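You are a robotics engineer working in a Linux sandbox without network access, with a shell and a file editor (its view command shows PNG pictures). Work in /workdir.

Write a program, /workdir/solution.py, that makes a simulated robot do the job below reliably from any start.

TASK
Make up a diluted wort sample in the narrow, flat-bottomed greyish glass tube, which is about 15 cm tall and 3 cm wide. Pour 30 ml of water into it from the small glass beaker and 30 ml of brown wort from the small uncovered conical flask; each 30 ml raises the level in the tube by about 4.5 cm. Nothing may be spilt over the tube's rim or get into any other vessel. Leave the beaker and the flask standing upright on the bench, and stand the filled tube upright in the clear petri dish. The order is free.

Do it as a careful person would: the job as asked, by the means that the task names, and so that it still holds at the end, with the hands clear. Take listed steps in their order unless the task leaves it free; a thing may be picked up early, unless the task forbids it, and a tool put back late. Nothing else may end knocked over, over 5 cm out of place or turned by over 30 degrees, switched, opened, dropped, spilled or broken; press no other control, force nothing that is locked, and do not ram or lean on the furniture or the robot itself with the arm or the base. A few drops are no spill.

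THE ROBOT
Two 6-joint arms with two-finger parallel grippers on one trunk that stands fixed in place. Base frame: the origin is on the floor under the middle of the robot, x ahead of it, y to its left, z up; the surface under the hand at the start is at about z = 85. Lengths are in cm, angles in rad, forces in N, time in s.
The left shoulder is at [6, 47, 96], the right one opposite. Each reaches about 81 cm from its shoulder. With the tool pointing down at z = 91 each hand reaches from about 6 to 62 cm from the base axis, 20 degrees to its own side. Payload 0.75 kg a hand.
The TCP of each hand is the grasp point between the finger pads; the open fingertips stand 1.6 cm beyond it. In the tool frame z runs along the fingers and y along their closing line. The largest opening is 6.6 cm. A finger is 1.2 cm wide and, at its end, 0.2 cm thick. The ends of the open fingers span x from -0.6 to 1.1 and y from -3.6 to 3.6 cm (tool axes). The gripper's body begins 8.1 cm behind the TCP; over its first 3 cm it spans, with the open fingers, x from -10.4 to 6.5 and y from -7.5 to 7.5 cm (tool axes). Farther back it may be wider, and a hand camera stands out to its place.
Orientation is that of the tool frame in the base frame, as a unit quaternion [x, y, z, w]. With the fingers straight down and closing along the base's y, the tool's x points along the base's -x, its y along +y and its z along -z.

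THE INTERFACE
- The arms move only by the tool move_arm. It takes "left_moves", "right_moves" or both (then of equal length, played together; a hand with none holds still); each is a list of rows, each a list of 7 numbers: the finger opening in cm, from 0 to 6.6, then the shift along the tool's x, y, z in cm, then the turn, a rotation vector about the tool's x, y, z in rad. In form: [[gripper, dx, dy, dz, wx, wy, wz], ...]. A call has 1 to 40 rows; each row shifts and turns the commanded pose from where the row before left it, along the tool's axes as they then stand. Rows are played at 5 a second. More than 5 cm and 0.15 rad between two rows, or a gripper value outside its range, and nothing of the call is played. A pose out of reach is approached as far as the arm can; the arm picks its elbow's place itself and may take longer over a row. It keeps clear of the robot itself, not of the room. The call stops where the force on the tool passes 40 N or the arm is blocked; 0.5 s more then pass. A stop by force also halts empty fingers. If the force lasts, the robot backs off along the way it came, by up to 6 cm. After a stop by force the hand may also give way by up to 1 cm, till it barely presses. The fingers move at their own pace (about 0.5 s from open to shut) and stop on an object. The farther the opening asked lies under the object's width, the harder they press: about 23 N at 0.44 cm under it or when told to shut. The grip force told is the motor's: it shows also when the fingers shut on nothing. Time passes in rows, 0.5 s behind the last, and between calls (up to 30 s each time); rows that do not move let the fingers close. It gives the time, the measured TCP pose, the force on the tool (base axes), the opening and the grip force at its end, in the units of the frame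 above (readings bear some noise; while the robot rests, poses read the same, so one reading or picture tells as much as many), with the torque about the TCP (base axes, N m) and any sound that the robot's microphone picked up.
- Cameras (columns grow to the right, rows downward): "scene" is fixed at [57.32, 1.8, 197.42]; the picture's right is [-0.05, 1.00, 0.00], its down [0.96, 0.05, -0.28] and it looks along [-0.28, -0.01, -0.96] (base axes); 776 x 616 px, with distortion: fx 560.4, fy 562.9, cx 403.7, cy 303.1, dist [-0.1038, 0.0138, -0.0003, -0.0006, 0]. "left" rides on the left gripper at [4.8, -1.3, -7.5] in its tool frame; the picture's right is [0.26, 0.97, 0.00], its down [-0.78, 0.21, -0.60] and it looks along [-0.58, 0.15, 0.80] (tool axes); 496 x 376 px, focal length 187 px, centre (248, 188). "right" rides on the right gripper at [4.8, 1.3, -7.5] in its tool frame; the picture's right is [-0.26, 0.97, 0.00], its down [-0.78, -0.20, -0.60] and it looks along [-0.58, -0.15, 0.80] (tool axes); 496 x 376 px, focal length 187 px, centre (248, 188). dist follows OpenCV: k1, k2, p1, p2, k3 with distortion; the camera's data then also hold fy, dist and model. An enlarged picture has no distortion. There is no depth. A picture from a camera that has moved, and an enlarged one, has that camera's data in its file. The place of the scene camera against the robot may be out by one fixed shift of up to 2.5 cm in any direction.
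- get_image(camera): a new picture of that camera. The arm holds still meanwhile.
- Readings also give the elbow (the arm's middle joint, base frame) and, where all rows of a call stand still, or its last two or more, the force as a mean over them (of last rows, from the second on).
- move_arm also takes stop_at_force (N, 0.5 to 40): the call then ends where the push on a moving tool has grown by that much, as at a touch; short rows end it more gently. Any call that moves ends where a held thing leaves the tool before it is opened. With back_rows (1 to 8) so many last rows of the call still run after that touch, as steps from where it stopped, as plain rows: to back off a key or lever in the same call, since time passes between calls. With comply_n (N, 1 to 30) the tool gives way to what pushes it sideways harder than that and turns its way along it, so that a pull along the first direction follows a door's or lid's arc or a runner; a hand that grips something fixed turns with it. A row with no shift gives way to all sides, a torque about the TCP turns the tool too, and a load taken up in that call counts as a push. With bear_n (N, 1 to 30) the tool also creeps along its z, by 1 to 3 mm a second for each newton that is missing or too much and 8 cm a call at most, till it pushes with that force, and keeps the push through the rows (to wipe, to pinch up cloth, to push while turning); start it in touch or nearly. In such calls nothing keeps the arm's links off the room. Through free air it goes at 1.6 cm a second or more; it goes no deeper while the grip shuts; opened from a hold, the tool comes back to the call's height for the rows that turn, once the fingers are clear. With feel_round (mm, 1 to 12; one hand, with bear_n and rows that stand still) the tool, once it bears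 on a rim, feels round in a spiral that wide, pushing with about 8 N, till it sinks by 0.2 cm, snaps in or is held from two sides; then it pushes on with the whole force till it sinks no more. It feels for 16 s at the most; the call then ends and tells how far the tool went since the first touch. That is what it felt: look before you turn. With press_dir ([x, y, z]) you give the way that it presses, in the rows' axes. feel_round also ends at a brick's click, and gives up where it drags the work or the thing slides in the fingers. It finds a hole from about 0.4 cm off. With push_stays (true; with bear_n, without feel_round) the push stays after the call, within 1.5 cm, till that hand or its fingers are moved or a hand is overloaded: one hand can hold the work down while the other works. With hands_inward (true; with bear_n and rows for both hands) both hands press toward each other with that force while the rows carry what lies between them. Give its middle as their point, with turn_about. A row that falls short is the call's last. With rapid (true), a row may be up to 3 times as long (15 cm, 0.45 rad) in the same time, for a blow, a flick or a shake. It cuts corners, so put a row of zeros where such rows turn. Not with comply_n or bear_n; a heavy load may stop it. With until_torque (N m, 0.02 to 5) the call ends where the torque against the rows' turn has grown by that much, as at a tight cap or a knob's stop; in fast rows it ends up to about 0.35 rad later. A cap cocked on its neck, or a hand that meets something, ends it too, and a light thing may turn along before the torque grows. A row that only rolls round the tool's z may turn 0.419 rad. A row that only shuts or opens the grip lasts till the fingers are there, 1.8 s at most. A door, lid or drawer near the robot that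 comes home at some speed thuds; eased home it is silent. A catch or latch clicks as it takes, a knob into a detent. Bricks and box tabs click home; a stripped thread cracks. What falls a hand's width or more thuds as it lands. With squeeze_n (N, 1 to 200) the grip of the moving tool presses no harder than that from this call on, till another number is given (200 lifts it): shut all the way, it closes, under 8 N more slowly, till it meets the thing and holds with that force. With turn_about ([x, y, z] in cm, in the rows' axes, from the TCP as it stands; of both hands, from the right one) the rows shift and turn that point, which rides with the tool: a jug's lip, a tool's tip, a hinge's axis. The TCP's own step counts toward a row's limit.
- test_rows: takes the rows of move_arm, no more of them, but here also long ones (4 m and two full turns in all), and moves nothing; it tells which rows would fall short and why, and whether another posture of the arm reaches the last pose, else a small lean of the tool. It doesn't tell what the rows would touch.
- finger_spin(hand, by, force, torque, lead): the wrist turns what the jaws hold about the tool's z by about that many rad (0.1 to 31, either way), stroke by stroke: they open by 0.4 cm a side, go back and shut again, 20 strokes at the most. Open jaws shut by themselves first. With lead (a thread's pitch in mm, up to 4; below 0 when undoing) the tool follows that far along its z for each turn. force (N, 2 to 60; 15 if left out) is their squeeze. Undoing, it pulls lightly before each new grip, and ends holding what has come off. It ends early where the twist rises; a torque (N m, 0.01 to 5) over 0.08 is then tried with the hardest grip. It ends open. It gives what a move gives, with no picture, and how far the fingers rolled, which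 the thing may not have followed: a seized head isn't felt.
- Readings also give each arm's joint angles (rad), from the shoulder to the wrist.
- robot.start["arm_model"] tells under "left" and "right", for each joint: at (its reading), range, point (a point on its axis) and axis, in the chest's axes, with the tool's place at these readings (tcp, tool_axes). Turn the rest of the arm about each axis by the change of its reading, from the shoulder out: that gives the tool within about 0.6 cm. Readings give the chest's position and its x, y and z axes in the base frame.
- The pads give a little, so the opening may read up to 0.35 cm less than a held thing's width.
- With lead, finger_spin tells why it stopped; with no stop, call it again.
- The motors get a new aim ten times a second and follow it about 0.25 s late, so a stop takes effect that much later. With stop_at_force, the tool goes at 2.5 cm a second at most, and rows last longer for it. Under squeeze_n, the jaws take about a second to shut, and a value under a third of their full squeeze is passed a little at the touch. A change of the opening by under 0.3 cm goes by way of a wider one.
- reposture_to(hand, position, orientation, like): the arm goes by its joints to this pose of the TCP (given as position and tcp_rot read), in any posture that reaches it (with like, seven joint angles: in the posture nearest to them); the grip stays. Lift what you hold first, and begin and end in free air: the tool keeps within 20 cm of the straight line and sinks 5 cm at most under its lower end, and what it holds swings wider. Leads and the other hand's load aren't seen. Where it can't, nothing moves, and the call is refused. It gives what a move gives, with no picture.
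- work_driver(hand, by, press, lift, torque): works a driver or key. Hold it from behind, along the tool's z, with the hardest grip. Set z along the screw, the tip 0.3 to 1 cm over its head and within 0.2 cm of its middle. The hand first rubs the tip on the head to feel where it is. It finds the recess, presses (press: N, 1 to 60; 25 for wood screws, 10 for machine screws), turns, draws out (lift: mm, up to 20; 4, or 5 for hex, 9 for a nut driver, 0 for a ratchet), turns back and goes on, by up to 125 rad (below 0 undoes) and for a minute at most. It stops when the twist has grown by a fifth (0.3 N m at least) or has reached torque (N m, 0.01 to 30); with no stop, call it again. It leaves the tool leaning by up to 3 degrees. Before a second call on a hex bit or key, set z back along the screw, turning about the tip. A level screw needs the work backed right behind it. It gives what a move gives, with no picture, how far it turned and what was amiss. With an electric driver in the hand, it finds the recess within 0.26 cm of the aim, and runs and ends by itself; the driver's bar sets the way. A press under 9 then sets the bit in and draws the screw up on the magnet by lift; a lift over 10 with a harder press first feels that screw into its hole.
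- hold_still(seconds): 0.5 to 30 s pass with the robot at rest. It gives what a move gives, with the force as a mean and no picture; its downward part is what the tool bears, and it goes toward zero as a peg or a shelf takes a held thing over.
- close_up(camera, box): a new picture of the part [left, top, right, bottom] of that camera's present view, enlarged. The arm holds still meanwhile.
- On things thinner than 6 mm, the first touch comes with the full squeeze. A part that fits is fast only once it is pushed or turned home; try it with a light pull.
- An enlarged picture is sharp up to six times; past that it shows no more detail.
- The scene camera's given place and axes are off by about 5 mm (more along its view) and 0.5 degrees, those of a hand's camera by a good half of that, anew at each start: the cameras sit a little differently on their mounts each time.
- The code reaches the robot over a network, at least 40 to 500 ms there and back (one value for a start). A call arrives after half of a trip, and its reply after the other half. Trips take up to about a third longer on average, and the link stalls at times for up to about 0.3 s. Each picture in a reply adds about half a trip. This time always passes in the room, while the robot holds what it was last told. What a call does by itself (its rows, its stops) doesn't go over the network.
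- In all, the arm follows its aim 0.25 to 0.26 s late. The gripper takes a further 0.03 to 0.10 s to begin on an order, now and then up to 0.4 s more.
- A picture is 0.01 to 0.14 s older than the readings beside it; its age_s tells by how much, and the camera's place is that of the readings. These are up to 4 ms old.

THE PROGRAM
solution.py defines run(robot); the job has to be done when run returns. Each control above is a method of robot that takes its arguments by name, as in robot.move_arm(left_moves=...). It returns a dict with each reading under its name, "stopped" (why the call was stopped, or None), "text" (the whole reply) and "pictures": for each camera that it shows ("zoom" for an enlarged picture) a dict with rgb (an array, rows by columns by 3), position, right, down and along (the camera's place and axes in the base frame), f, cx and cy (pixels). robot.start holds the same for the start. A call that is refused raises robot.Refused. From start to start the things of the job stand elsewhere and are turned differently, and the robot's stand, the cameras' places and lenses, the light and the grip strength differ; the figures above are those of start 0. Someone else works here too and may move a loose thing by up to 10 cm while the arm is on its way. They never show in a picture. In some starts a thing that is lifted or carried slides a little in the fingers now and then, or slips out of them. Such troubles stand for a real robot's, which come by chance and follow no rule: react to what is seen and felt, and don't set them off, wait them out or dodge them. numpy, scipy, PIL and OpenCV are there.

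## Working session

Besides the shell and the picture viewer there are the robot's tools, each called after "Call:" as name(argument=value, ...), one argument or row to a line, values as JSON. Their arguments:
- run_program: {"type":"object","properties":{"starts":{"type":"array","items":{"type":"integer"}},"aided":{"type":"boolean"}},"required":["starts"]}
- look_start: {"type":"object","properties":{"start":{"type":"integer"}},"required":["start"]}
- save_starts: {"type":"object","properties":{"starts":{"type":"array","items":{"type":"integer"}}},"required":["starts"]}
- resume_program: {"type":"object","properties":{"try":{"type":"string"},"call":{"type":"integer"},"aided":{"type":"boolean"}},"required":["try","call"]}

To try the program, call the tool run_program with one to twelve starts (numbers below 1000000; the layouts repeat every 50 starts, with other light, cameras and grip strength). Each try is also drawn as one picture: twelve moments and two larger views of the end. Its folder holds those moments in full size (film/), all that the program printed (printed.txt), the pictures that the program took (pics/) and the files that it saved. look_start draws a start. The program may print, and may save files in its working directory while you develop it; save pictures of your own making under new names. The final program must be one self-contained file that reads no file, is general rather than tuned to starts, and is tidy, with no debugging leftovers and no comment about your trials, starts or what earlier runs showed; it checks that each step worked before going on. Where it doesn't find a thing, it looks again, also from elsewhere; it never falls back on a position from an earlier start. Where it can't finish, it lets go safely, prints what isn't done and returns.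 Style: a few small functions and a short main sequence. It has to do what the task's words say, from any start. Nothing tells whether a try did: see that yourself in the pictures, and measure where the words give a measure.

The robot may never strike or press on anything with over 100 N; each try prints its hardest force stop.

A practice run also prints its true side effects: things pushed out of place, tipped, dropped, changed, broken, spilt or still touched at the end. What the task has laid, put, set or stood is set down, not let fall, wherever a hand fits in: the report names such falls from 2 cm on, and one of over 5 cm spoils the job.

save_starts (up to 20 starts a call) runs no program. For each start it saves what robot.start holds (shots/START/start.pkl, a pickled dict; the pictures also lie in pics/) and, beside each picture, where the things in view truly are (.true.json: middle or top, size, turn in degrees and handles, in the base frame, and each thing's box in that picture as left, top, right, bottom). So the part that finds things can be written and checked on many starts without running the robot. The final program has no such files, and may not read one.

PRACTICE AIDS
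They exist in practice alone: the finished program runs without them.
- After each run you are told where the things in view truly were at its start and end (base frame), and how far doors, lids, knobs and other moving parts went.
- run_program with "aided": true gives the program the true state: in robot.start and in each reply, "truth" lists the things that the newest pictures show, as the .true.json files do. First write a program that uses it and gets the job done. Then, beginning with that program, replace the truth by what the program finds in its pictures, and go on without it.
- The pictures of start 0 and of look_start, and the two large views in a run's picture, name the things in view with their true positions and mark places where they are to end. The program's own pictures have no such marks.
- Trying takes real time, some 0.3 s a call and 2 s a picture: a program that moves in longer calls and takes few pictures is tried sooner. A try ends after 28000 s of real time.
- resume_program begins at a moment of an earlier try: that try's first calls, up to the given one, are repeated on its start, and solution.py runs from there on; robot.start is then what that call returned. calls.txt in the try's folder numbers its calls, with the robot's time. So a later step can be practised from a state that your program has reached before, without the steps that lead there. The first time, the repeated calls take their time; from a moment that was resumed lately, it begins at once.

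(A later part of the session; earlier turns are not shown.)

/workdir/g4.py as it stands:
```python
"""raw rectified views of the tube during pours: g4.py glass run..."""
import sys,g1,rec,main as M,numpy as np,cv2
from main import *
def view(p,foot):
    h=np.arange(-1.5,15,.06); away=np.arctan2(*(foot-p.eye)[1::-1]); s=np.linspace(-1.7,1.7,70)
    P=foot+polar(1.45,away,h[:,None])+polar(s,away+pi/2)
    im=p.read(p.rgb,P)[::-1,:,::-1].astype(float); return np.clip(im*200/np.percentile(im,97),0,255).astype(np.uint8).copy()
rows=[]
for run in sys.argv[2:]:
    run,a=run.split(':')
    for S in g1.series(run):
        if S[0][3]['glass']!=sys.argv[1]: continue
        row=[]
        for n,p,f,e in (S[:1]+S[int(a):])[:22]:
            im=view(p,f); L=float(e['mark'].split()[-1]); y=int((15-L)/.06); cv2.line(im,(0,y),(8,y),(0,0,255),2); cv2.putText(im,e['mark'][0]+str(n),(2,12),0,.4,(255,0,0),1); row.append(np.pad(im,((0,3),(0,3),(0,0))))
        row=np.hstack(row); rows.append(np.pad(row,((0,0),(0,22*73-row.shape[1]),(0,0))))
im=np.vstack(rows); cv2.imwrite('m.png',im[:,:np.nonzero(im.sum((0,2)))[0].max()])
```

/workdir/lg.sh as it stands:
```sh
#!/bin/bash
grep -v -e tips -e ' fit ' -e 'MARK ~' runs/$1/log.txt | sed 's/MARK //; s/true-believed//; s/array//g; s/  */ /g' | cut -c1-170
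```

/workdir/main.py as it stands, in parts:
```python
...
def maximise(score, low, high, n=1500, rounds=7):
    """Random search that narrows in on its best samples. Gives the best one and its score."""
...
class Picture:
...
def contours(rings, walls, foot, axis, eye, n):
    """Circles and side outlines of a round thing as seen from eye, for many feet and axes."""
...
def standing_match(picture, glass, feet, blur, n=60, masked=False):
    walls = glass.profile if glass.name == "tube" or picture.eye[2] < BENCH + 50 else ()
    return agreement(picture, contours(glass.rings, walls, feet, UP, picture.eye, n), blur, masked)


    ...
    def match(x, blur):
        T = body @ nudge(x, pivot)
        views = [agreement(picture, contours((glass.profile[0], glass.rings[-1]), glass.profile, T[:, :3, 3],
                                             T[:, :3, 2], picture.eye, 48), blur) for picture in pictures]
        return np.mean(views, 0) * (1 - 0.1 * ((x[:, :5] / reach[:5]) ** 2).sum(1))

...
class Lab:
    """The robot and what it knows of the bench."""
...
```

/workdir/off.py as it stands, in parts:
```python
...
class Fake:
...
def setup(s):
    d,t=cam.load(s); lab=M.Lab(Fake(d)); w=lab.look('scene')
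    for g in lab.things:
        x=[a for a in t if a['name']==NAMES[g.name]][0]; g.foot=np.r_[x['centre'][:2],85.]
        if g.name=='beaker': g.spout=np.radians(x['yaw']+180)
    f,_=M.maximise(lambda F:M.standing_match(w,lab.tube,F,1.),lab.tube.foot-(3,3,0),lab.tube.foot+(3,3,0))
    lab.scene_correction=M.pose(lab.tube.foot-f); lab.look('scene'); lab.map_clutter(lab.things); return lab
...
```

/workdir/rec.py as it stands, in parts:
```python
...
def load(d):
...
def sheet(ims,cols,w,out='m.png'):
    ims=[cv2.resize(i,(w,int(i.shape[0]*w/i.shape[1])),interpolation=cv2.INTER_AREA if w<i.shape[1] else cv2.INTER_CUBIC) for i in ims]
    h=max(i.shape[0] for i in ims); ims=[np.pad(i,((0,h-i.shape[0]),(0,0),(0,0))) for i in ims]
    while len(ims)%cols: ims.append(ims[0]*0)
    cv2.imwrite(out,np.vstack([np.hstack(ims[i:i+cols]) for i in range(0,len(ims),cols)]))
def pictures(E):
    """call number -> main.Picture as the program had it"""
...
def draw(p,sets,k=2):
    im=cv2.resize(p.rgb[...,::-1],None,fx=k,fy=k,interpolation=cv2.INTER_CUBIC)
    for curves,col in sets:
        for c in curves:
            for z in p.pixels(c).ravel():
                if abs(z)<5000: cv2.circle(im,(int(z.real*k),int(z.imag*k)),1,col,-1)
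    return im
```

View /workdir/m.png

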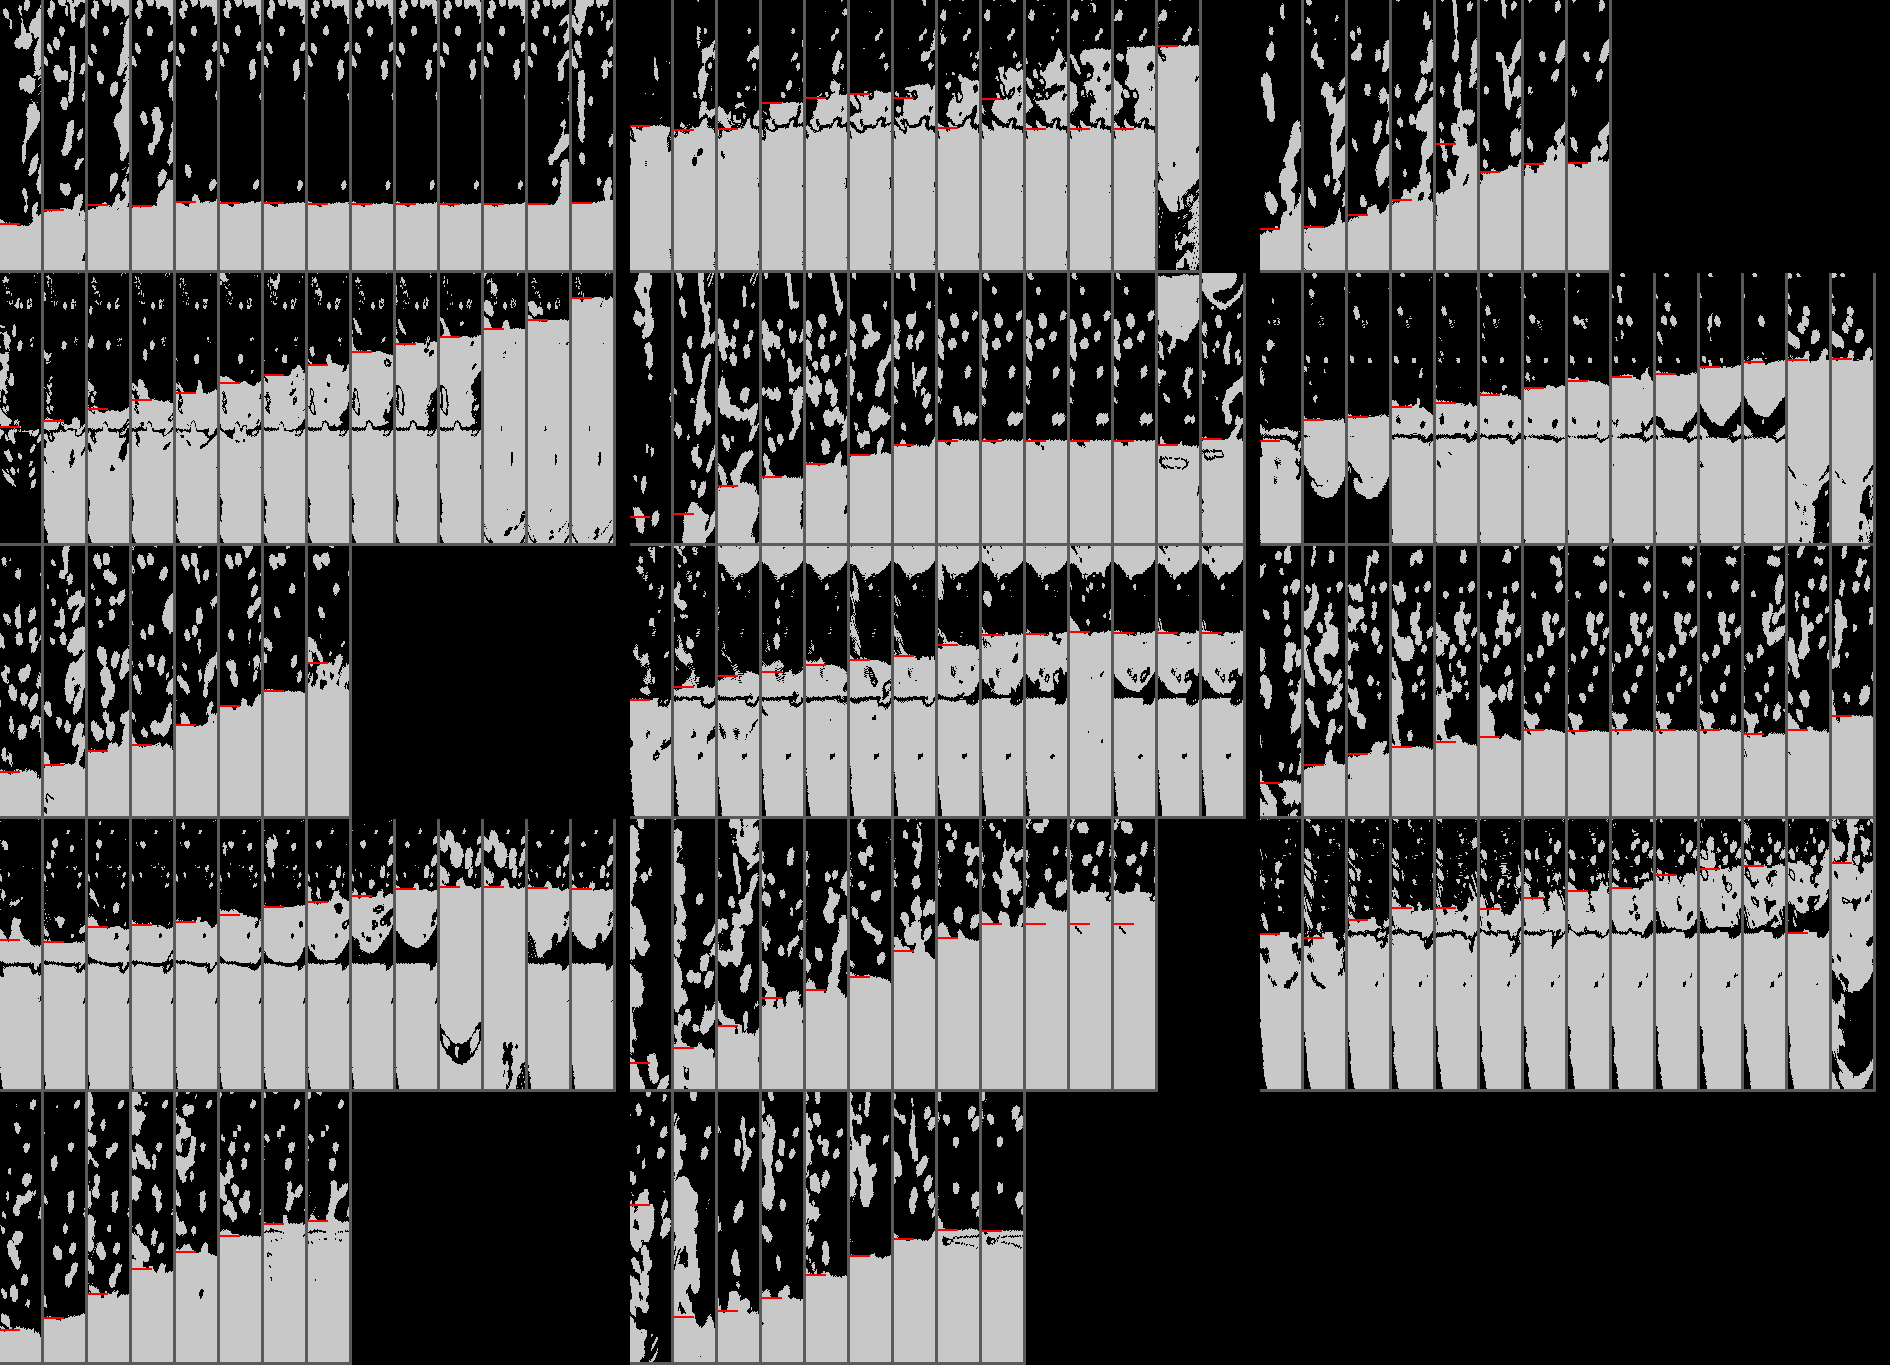

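```bash
cd /workdir; cat > g8.py <<'E'
import pickle,numpy as np,cv2,sys
D=pickle.load(open('walls.pkl','rb'))
H=np.arange(-1,14,.05)
def read(wall,before,level,kind,mode):
    change=wall-before
    change-=np.median(change[H>level+2],(0,1))
    light,warm=change.mean(2),change[...,0]-change[...,2]
    if kind=='f':
        wet=cv2.morphologyEx(((warm>0.035)|(light>0.1)).astype(np.uint8),cv2.MORPH_CLOSE,np.ones((5,1)))
        return max(.3,H[np.cumsum(wet.mean(1)-0.75).argmax()])
    glint=cv2.dilate((light>0.05).astype(np.uint8),np.ones((3,3)))>0
    dark=np.percentile(np.where(glint,0.12,-light),mode,axis=1)
    edge=np.convolve(dark,np.repeat([-1,1],16)/16,'same')*(H<12)*(H>level-1)
    return H[edge.argmax()] if edge.max()>0.03 else -level
for k,W in D.items():
  if not k.startswith(tuple(sys.argv[1:])): continue
  if k[-1]=='f': level=.3
  l0=level
  for mode in ((0,) if k[-1]=='f' else (35,50)):
    o=[]; level=l0; ref=W[0]['wall'].copy(); ref[H<level+.3]=np.median(ref[H>level+.5],0)
    for w in W:
        level=read(w['wall'],ref,abs(level),k[-1],mode)
        if o or abs(level-l0)>.15: o.append(f'{level:.1f}')
    print(k,*o)
E
python3 g8.py 0
```

```text
015_start24f 1.0 1.9 2.0 2.1 2.2 2.2 2.2 2.1 2.1 2.2 2.2 2.2 2.2 2.2 2.8 3.5 4.0 4.3 4.3 4.7 4.7 4.7
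015_start24b 5.0 5.5 6.1 6.4 6.9 7.3 7.8 8.6 8.9 9.3 9.6 10.0 11.2 11.2 11.2 11.2 11.2 11.2 11.2 11.2 11.2 11.2 11.2 11.2 11.2
015_start24b 5.0 5.5 6.2 6.4 6.9 7.3 7.8 8.6 8.9 9.3 9.6 10.0 11.2 11.2 11.2 11.2 11.2 11.2 11.2 11.2 11.2 11.2 11.2 11.2 11.2
016_start1f 0.9 1.3 2.2 2.4 3.5 4.4 5.0 5.1
016_start1b 5.3 5.3 5.3 5.3 5.3 5.3 5.3 5.3 4.9 5.3 6.1 6.3 7.0 7.2 7.3 7.6 8.1 8.2 8.6 8.9 9.0 9.0 8.9 8.9 8.9 9.0 8.9 9.0 8.9
016_start1b 5.3 5.3 5.3 5.3 5.3 5.3 5.3 5.3 5.0 5.3 6.3 6.3 7.1 7.2 7.3 7.7 8.1 8.2 8.6 8.8 8.9 8.9 8.9 8.9 8.9 8.9 8.9 8.9 8.9
016_start17f 0.9 2.3 3.5 4.3 5.2 5.7 5.7
016_start17b 6.0 6.0 6.0 6.0 6.0 6.0 6.0 6.0 6.4 6.3 6.7 7.4 7.7 7.9 8.2 8.5 9.1 9.1 10.1 10.2 10.2
016_start17b 6.0 6.0 6.0 6.0 6.0 6.0 6.0 6.0 6.4 6.3 6.7 7.4 8.1 7.9 8.2 8.6 9.1 9.2 10.1 10.2 10.2
016_start24f 1.7 2.2 2.9 3.3 3.8 3.9 4.0 3.9 3.9 3.9 0.7 0.3 0.8 4.3
016_start24b 4.6 4.6 4.6 4.6 4.6 4.6 4.6 4.6 4.6 5.0 4.9 6.1 6.1 6.5 6.8 6.9 7.5 8.0 8.1 8.1 8.1 8.1 8.1 8.1 8.1 8.2 8.4 8.7 8.6 8.7 8.7 8.7 8.7
016_start24b 4.6 4.6 4.6 4.6 4.6 4.6 4.6 4.6 4.6 5.0 5.3 6.1 6.1 6.5 6.8 7.0 7.5 8.1 8.1 8.1 8.1 8.2 8.1 8.1 8.1 8.2 8.4 8.7 8.7 8.7 8.7 8.7 8.7
016_start30f 0.9 1.7 3.0 3.8 4.5 5.7 6.4 7.1 7.9 8.7 8.7
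016_start32f 1.5 2.2 3.3 4.2 5.1 5.5 5.5
016_start4f 0.9 1.0 1.7 2.4 2.9 3.8 4.1 4.2
016_start4b 4.4 4.3 4.3 4.3 4.4 4.4 4.4 4.0 4.5 4.5 4.5 5.9 6.0 6.4 6.7 7.1 7.2 7.4 7.8 8.1 8.1 8.0 8.1 8.2 8.1 8.1 8.2 8.2 8.2
016_start4b 4.4 4.4 4.4 4.4 4.4 4.4 4.4 4.4 4.4 4.1 4.5 4.5 4.5 5.9 6.0 6.4 6.7 7.1 7.3 7.4 7.8 8.2 8.1 8.1 8.1 8.2 8.1 8.1 8.2 8.2 8.2
016_start8f 1.2 1.9 2.4 2.6 2.9 3.1 3.2 3.1 3.1 3.2 2.9 3.1 3.8 4.7 5.4 6.1 6.8
016_start8b 6.4 6.7 7.1 7.8 7.8 7.8 8.2 8.9 9.0 9.6 9.9 10.1 10.3 10.2 10.1 10.3 10.3 10.4 10.8 10.4 10.4 10.5 10.8 10.4
016_start8b 6.4 6.9 7.1 7.8 7.8 7.8 8.3 8.8 9.7 9.7 11.1 10.2 11.0 10.2 10.2 10.3 10.3 10.4 10.9 10.4 10.4 10.8 10.9 10.4
```

```bash
cd /workdir; sed -i 's/(35,50)/(22,)/' g8.py; python3 g8.py 0 | grep 'b ' | awk '{printf "%s",$1; for(i=NF>22?10:2;i<=NF;i++) printf " %s",$i; print ""}'; python3 g4.py flask 016_start24:17
```

```text
015_start24b 8.5 8.9 9.3 9.6 10.1 11.1 11.1 11.2 11.1 11.1 11.1 11.1 11.1 11.2 11.1 11.1 11.1 11.1
016_start1b 4.9 5.3 6.1 6.3 7.0 7.1 7.3 7.6 8.1 7.8 8.7 8.9 8.9 9.0 8.9 8.9 8.9 9.0 8.9 9.0 8.9
016_start17b 6.0 6.0 6.0 6.0 6.0 6.0 6.0 6.0 6.4 6.3 6.7 7.5 7.5 7.9 8.1 8.6 7.6 9.1 10.1 10.2 10.1
016_start24b 4.6 5.0 4.9 6.0 6.1 6.4 6.8 6.9 7.5 8.0 8.1 8.1 8.1 8.1 8.1 8.0 8.0 8.2 8.4 8.7 8.6 8.6 8.3 8.7 8.7
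016_start4b 4.5 4.5 4.5 5.9 6.0 6.4 6.7 7.1 7.2 7.4 7.8 8.0 8.0 8.0 8.0 8.1 8.1 8.1 8.2 8.1 8.1
016_start8b 6.7 7.1 7.8 7.8 7.7 8.1 8.9 9.0 9.6 9.9 10.1 10.3 10.2 10.2 10.3 10.3 10.3 10.5 10.4 10.4 10.5 10.5 10.4
```

View /workdir/m.png

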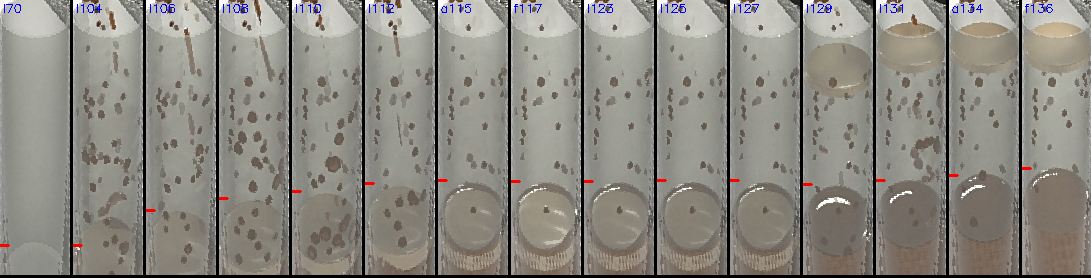

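```bash
cd /workdir; cat > g8.py <<'E'
import pickle,numpy as np,cv2,sys
D=pickle.load(open('walls.pkl','rb'))
H=np.arange(-1,14,.05)
def read(wall,before,level,kind):
    change=wall-before
    light,warm=change.mean(2),change[...,0]-change[...,2]
    light-=np.percentile(light[H>level+2],55); warm-=np.percentile(warm[H>level+2],35)
    if kind=='f':
        wet=cv2.morphologyEx(((warm>0.04)|(light>0.1)|(light<-0.2)).astype(np.uint8),cv2.MORPH_CLOSE,np.ones((5,1)))
        return max(.3,H[np.cumsum(wet.mean(1)-0.75).argmax()]+.1)
    glint=cv2.dilate((light>0.05).astype(np.uint8),np.ones((3,3)))>0
    dark=np.percentile(np.where(glint|(warm>0.08),np.maximum(0.12,-light),-light),30,axis=1)
    edge=np.convolve(dark,np.repeat([-1,1],16)/16,'same')*(H<12)*(H>level-1)
    return H[edge.argmax()]+.05 if edge.max()>0.03 else -level
for k,W in D.items():
    if not k.startswith(tuple(sys.argv[1:])): continue
    if k[-1]=='f': level=.3
    l0=level; o=[]; ref=W[0]['wall'].copy(); ref[H<level+.3]=np.median(ref[H>level+.5],0)
    for w in W:
        level=read(w['wall'],ref,abs(level),k[-1])
        if o or abs(level-l0)>.35: o.append(f'{level:.1f}')
    print(k,*o)
E
python3 g8.py 016
```

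```text
016_start1f 1.0 1.4 2.3 2.5 3.5 4.5 5.1 5.2
016_start1b 6.1 6.4 7.1 7.2 7.4 7.7 8.1 7.9 8.7 9.0 9.0 9.0 9.0 9.0 9.0 9.0 9.0 9.0 9.0
016_start17f 0.9 2.4 3.6 4.4 5.3 5.8 5.8
016_start17b 6.2 6.2 6.2 6.2 6.2 6.2 6.2 6.2 6.4 6.3 6.8 7.5 7.6 7.9 8.2 8.6 7.7 9.2 10.2 10.2 10.2
016_start24f 1.8 2.3 3.0 3.4 3.9 4.0 4.1 4.0 4.0 3.9 3.8 4.2 4.5 4.9
016_start24b 5.3 5.9 6.2 6.5 6.9 7.0 7.6 8.1 8.1 8.1 8.2 8.2 8.2 8.1 8.1 8.2 8.5 8.8 8.7 8.7 8.3 8.8 8.7
016_start30f 1.0 1.8 3.1 3.9 4.5 5.8 6.5 7.2 8.0 8.8 8.8
016_start32f 0.7 1.6 2.3 3.4 4.3 5.2 5.6 5.6
016_start4f 1.0 1.1 1.7 2.5 3.0 3.9 4.1 4.2
016_start4b 4.6 5.0 5.2 5.9 6.1 6.4 6.8 7.1 7.3 7.5 7.8 8.2 8.1 8.1 8.1 8.2 8.1 8.2 8.2 8.2 8.2
016_start8f 1.3 2.0 2.5 2.6 2.9 3.2 3.2 3.2 3.2 3.3 3.0 3.2 3.9 4.8 5.5 6.2 6.9
016_start8b 6.4 6.8 7.1 7.8 7.8 7.8 8.2 8.9 9.1 9.7 9.9 10.3 10.4 10.2 10.2 10.4 10.4 10.4 10.6 10.4 10.4 10.5 10.5 10.4
```

```bash
cd /workdir; sh lg.sh 016_start30 | grep -A8 "plan beaker" | head -12 | cut -c1-200; python3 - <<'E'
import rec
E=rec.load('runs/016_start30')
for e in E:
    if 'read' in e and 146<=e['n']<=172 and e['call']=='move_arm': r=e['read']; print(e['n'],r['left_position'],r['left_contact_force'],r['left_joint angles'],r['right_position'])
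E
ls runs/016_start30/film
```

```text
#150 t=320 plan beaker left -1 [ 1.96 3.39 -0.78 14.47 16.09] -1.34 [ 1. -0.07 0.93 0.91 1.53 1.85 1.02 1.93]
#150 t=320 watch [ 1.22 23.58 27.87 0.93] 0.8
#159 t=350 hover beaker w=6.43 tilt 0.6 true 0 [ 0.18 -0.1 -5.4 ] lag [ 0.02 -0.01 0.47]
#167 t=359 move_arm TEXT ['stopped in row 6 (left hand): the force on the tool passed its limit at 40 N (the readings are from after the stop); the commanded pose is now 
#172 t=375 MISHAP stopped in row 6 (left hand): the force on the tool passed its limit at 40 N (the readings are from after the stop); the commanded pose is now the measu
#177 t=375 survey [('flask', ([-0.23, 0.19])), ('beaker', ([-0.22, 0.13])), ('dish', ([-0.23, 0.14])), ('tube', ([-0.21, 0.07]))]
#177 t=375 plan beaker left -1 [ 1.95 3.39 -0.81 14.45 12.82] -1.36 [ 0.91 -0.07 0.91 0.91 1.59 1.93 1.1 1.93]
#177 t=375 watch [ 1.23 24.28 28.5 0.93] 0.79
#186 t=403 hover beaker w=6.43 tilt 0.5 true 0 [ 0.18 -0.07 -5.36] lag [ 0.01 -0.05 0.43]
#194 t=412 move_arm TEXT ['stopped in row 7 (left hand): the force on the tool passed its limit at 41 N (the readings are from after the stop); the commanded pose is now 
#199 t=428 MISHAP stopped in row 7 (left hand): the force on the tool passed its limit at 41 N (the readings are from after the stop); the commanded pose is now the measu
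#204 t=428 survey [('flask', ([-0.21, 0.2 ])), ('beaker', ([-0.22, 0.14])), ('dish', ([-0.2 , 0.17])), ('tube', ([-0.21, 0.08]))]
151 [48.79, 15.09, 112.97] [-15.2, 8.8, -8.7] [0.525, 0.438, 0.0, 0.791, 0.316, 1.557, 2.255] [14.71, -25.71, 118.23]
152 [51.66, 15.22, 108.2] [-18.0, 9.5, -6.8] [0.492, 0.545, 0.0, 0.766, 0.326, 1.531, 2.363] [14.71, -25.72, 118.24]
153 [51.72, 15.29, 99.0] [7.7, -4.1, 10.2] [0.492, 0.503, 0.0, 1.148, 0.346, 1.206, 2.264] [14.71, -25.72, 118.24]
154 [51.74, 15.26, 99.0] [-13.0, 6.2, 5.1] [0.492, 0.501, 0.0, 1.15, 0.349, 1.203, 2.262] [14.7, -25.72, 118.25]
155 [51.74, 15.25, 99.01] [-18.3, 8.9, 4.0] [0.49, 0.503, 0.0, 1.148, 0.351, 1.203, 2.262] [14.7, -25.73, 118.25]
156 [51.81, 15.25, 99.0] [-10.3, 3.7, 11.7] [0.49, 0.503, 0.0, 1.148, 0.353, 1.201, 2.262] [14.7, -25.73, 118.25]
157 [51.86, 15.23, 98.99] [-1.8, 0.8, 19.2] [0.49, 0.503, 0.0, 1.15, 0.351, 1.197, 2.265] [14.7, -25.73, 118.25]
158 [51.83, 15.23, 98.98] [-15.8, 6.3, 14.6] [0.49, 0.503, 0.0, 1.15, 0.354, 1.197, 2.26] [14.7, -25.73, 118.25]
161 [51.47, 15.08, 98.37] [8.6, -4.6, 14.5] [0.497, 0.49, 0.0, 1.19, 0.356, 1.162, 2.246] [14.7, -25.74, 118.26]
162 [51.39, 14.96, 98.1] [-2.9, 1.7, 20.5] [0.499, 0.49, 0.0, 1.199, 0.358, 1.152, 2.246] [14.7, -25.74, 118.26]
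163 [51.12, 14.64, 97.42] [-14.6, 2.8, 11.5] [0.506, 0.506, 0.0, 1.196, 0.36, 1.161, 2.229] [14.7, -25.74, 118.26]
164 [51.13, 14.63, 97.41] [-9.3, -1.4, 11.4] [0.506, 0.506, 0.0, 1.196, 0.36, 1.161, 2.231] [14.7, -25.74, 118.26]
165 [51.18, 14.59, 97.39] [5.0, -10.7, 11.6] [0.508, 0.506, 0.0, 1.196, 0.356, 1.155, 2.239] [14.7, -25.74, 118.27]
166 [51.13, 14.61, 97.41] [6.1, -13.8, 6.2] [0.508, 0.506, 0.0, 1.196, 0.356, 1.159, 2.241] [14.7, -25.75, 118.27]
167 [51.4, 14.46, 97.26] [-13.2, 6.8, -4.5] [0.511, 0.483, 0.0, 1.248, 0.36, 1.079, 2.218] [14.7, -25.75, 118.27]
168 [51.41, 14.46, 97.28] [-12.6, 6.8, -4.0] [0.51, 0.483, 0.0, 1.246, 0.36, 1.08, 2.218] [14.7, -25.75, 118.27]
169 [51.54, 14.41, 97.66] [2.6, -1.3, -6.1] [0.511, 0.483, 0.0, 1.236, 0.356, 1.087, 2.217] [14.7, -25.74, 118.27]
170 [51.08, 15.24, 108.64] [-23.1, 11.6, -11.5] [0.496, 0.513, 0.0, 0.81, 0.33, 1.511, 2.365] [14.69, -25.74, 118.27]
171 [13.97, 25.04, 120.44] [1.7, 0.8, 4.9] [1.185, -0.391, 0.0, 1.47, 0.047, 1.92, 0.182] [14.68, -25.73, 118.27]
172 [13.4, 24.71, 118.31] [-2.2, 0.4, 4.7] [1.227, -0.347, 0.0, 1.504, 0.03, 1.951, 0.04] [14.68, -25.73, 118.28]
00_0s.png
01_30s.png
02_66s.png
03_101s.png
04_140s.png
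05_170s.png
06_212s.png
07_262s.png
08_320s.png
09_395s.png
10_480s.png
11_536s.png
```

View /workdir/runs/016_start30/film.png

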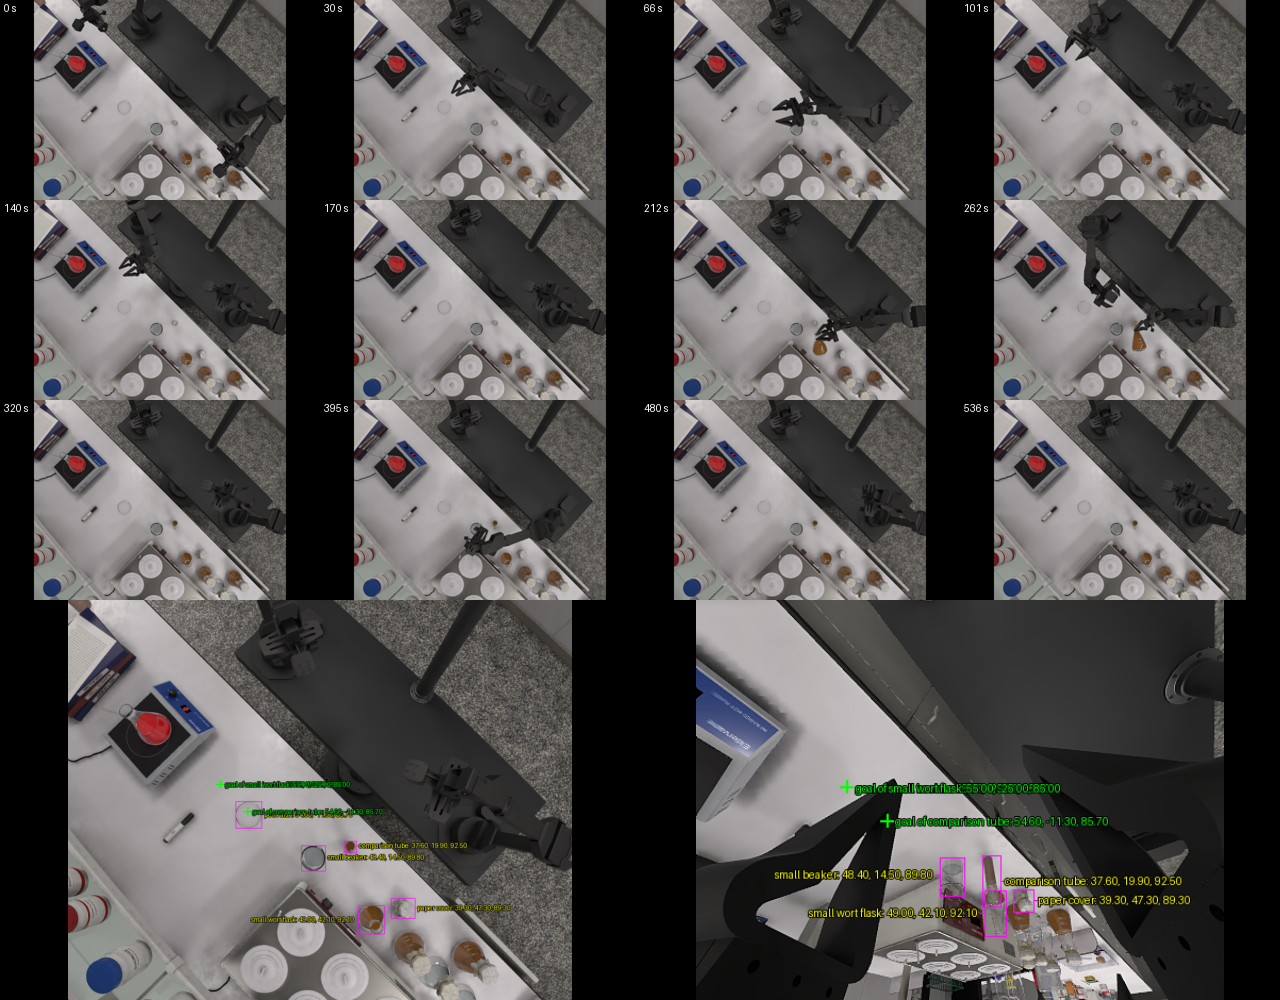

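```bash
cd /workdir; cat > c1.py <<'E'
import off,sys,cv2,numpy as np,rec
ims=[]
for s in map(int,sys.argv[1:]):
    lab=off.setup(s); w=lab.wide['scene']; im=w.rgb[...,::-1].copy(); m=lab.clutter<1
    im[m]=im[m]*.6+np.array([0,0,100]); ims.append(im)
rec.sheet(ims,3,520)
E
python3 c1.py 1 8 32 2 17 34
```

```text
(no output)
```

View /workdir/m.png

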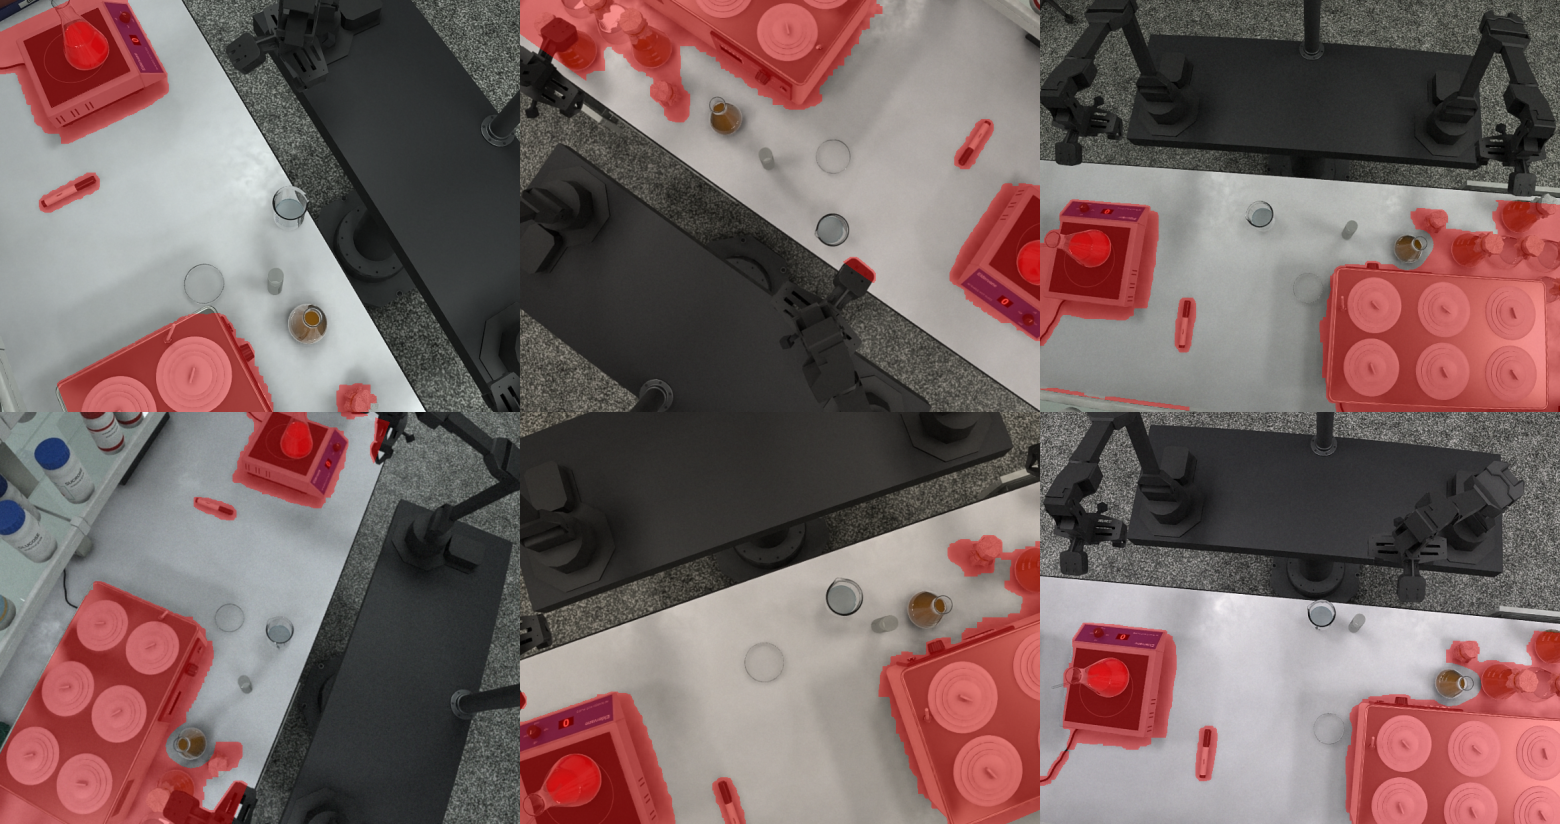

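```bash
cd /workdir; cat > s2.py <<'E'
import rec,re,glob,sys,numpy as np,collections
S=collections.defaultdict(list)
for run in sorted(sum((glob.glob('runs/'+a) for a in sys.argv[1:]),[])):
    E={e['n']:e for e in rec.load(run) if e.get('pics')}
    for l in open(run+'/log.txt'):
        m=re.match(r'#(\d+) t=\d+ fit (\w+) \[(.*)\] (\S+)',l)
        if m:
            e=E[int(m[1])]; t=e['truth'][m[2]]; d=np.linalg.norm(np.array(m[3].split(),float)[:2]-t['centre'][:2])
            parked=all(e['read'][a+'_position'][0]<18 for a in('left','right'))
            S[m[2],'hand' if e['kw']['camera']!='scene' else 'survey' if parked else 'hover',bool(d<2 and t['tilt']<10)].append((float(m[4]),run[14:]+'#'+m[1]))
for k in sorted(S):
    v=sorted(S[k],reverse=not k[2]); print(k,len(v),'med',v[len(v)//2][0],*[f'{a}({b})' for a,b in v[:5]])
E
python3 s2.py '016_*'
```

```text
('beaker', 'hand', True) 10 med 0.6 0.35(1#184) 0.45(8#213) 0.54(4#13) 0.58(4#172) 0.59(24#163)
('beaker', 'hover', True) 1 med 0.8 0.8(10#67)
('beaker', 'survey', True) 58 med 0.77 0.72(1#335) 0.72(14#67) 0.72(14#75) 0.72(14#83) 0.72(5#60)
('dish', 'hover', True) 1 med 0.78 0.78(10#68)
('dish', 'survey', True) 58 med 0.81 0.6(32#43) 0.61(32#160) 0.61(32#169) 0.61(32#179) 0.61(32#188)
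('flask', 'hand', False) 1 med 0.06 0.06(17#85)
('flask', 'hand', True) 10 med 0.06 0.02(13#193) 0.03(13#152) 0.05(32#82) 0.05(8#96) 0.06(30#58)
('flask', 'hover', True) 12 med 0.71 0.64(32#83) 0.64(8#97) 0.69(17#107) 0.69(17#86) 0.69(24#50)
('flask', 'survey', True) 58 med 0.69 0.65(32#158) 0.65(32#177) 0.65(32#74) 0.65(8#205) 0.65(8#363)
('tube', 'hand', False) 7 med 0.19 0.34(13#135) 0.21(13#129) 0.2(13#131) 0.19(13#102) 0.18(13#130)
('tube', 'hand', True) 24 med 0.44 0.13(1#54) 0.2(1#306) 0.28(32#48) 0.28(4#296) 0.28(4#51)
('tube', 'hover', True) 3 med 0.59 0.54(1#307) 0.59(1#55) 0.6(10#69)
('tube', 'survey', False) 13 med 0.16 0.31(13#87) 0.31(13#188) 0.31(13#146) 0.26(13#85) 0.25(13#144)
('tube', 'survey', True) 54 med 0.58 0.46(1#337) 0.46(32#170) 0.46(8#366) 0.47(24#309) 0.47(32#161)
```

```bash
cd /workdir; cat > h3.py <<'E'
import rec,main as M,numpy as np,off,cam,cv2,sys,glob
from main import *
lab=M.Lab(off.Fake(cam.load(0)[0]))
def cases(pat,name):
  for run in sorted(glob.glob('runs/'+pat)):
    E=rec.load(run); P=rec.pictures(E); marks=[e for e in E if e['call']=='mark' and e['mark']!='~']
    for i,e in enumerate(marks):
        if e['mark']=='held' and e['glass']==name and 'seen' not in marks[i+2]:
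            yield run,e,[P[e['n']-1](),P[e['n']]()]
if __name__=='__main__':
    ims=[]
    for run,e,ps in cases('016_*','tube'):
        if e['n']<200 and run[-2:] not in('13','24'): continue
        g=lab.tube; T=e['believed']
        for p in ps:
            im=rec.draw(p,[(contours(g.rings,g.profile,T[:3,3],T[:3,2],p.eye,24),(0,0,255))],1)
            ims.append(im if p.camera=='scene' else im[::-1,::-1].copy())
        d=np.r_[e['truth']['dish']['centre'][:2],85]
        print(run,e['n'],[round(float(maximise(lambda f:standing_match(p,lab.dish,f,2.,masked=True),d-(1.5,1.5,0),d+(1.5,1.5,0))[1]),2) for p in ps])
    rec.sheet(ims[:12],4,480)
E
python3 h3.py
```

```text
runs/016_start1 320 [0.0, 0.72]
runs/016_start13 71 [0.0, 0.0]
runs/016_start17 303 [0.0, 0.79]
runs/016_start24 27 [0.29, 0.52]
runs/016_start24 295 [0.0, 0.7]
runs/016_start4 309 [0.0, 0.65]
runs/016_start8 352 [0.0, 0.43]
```

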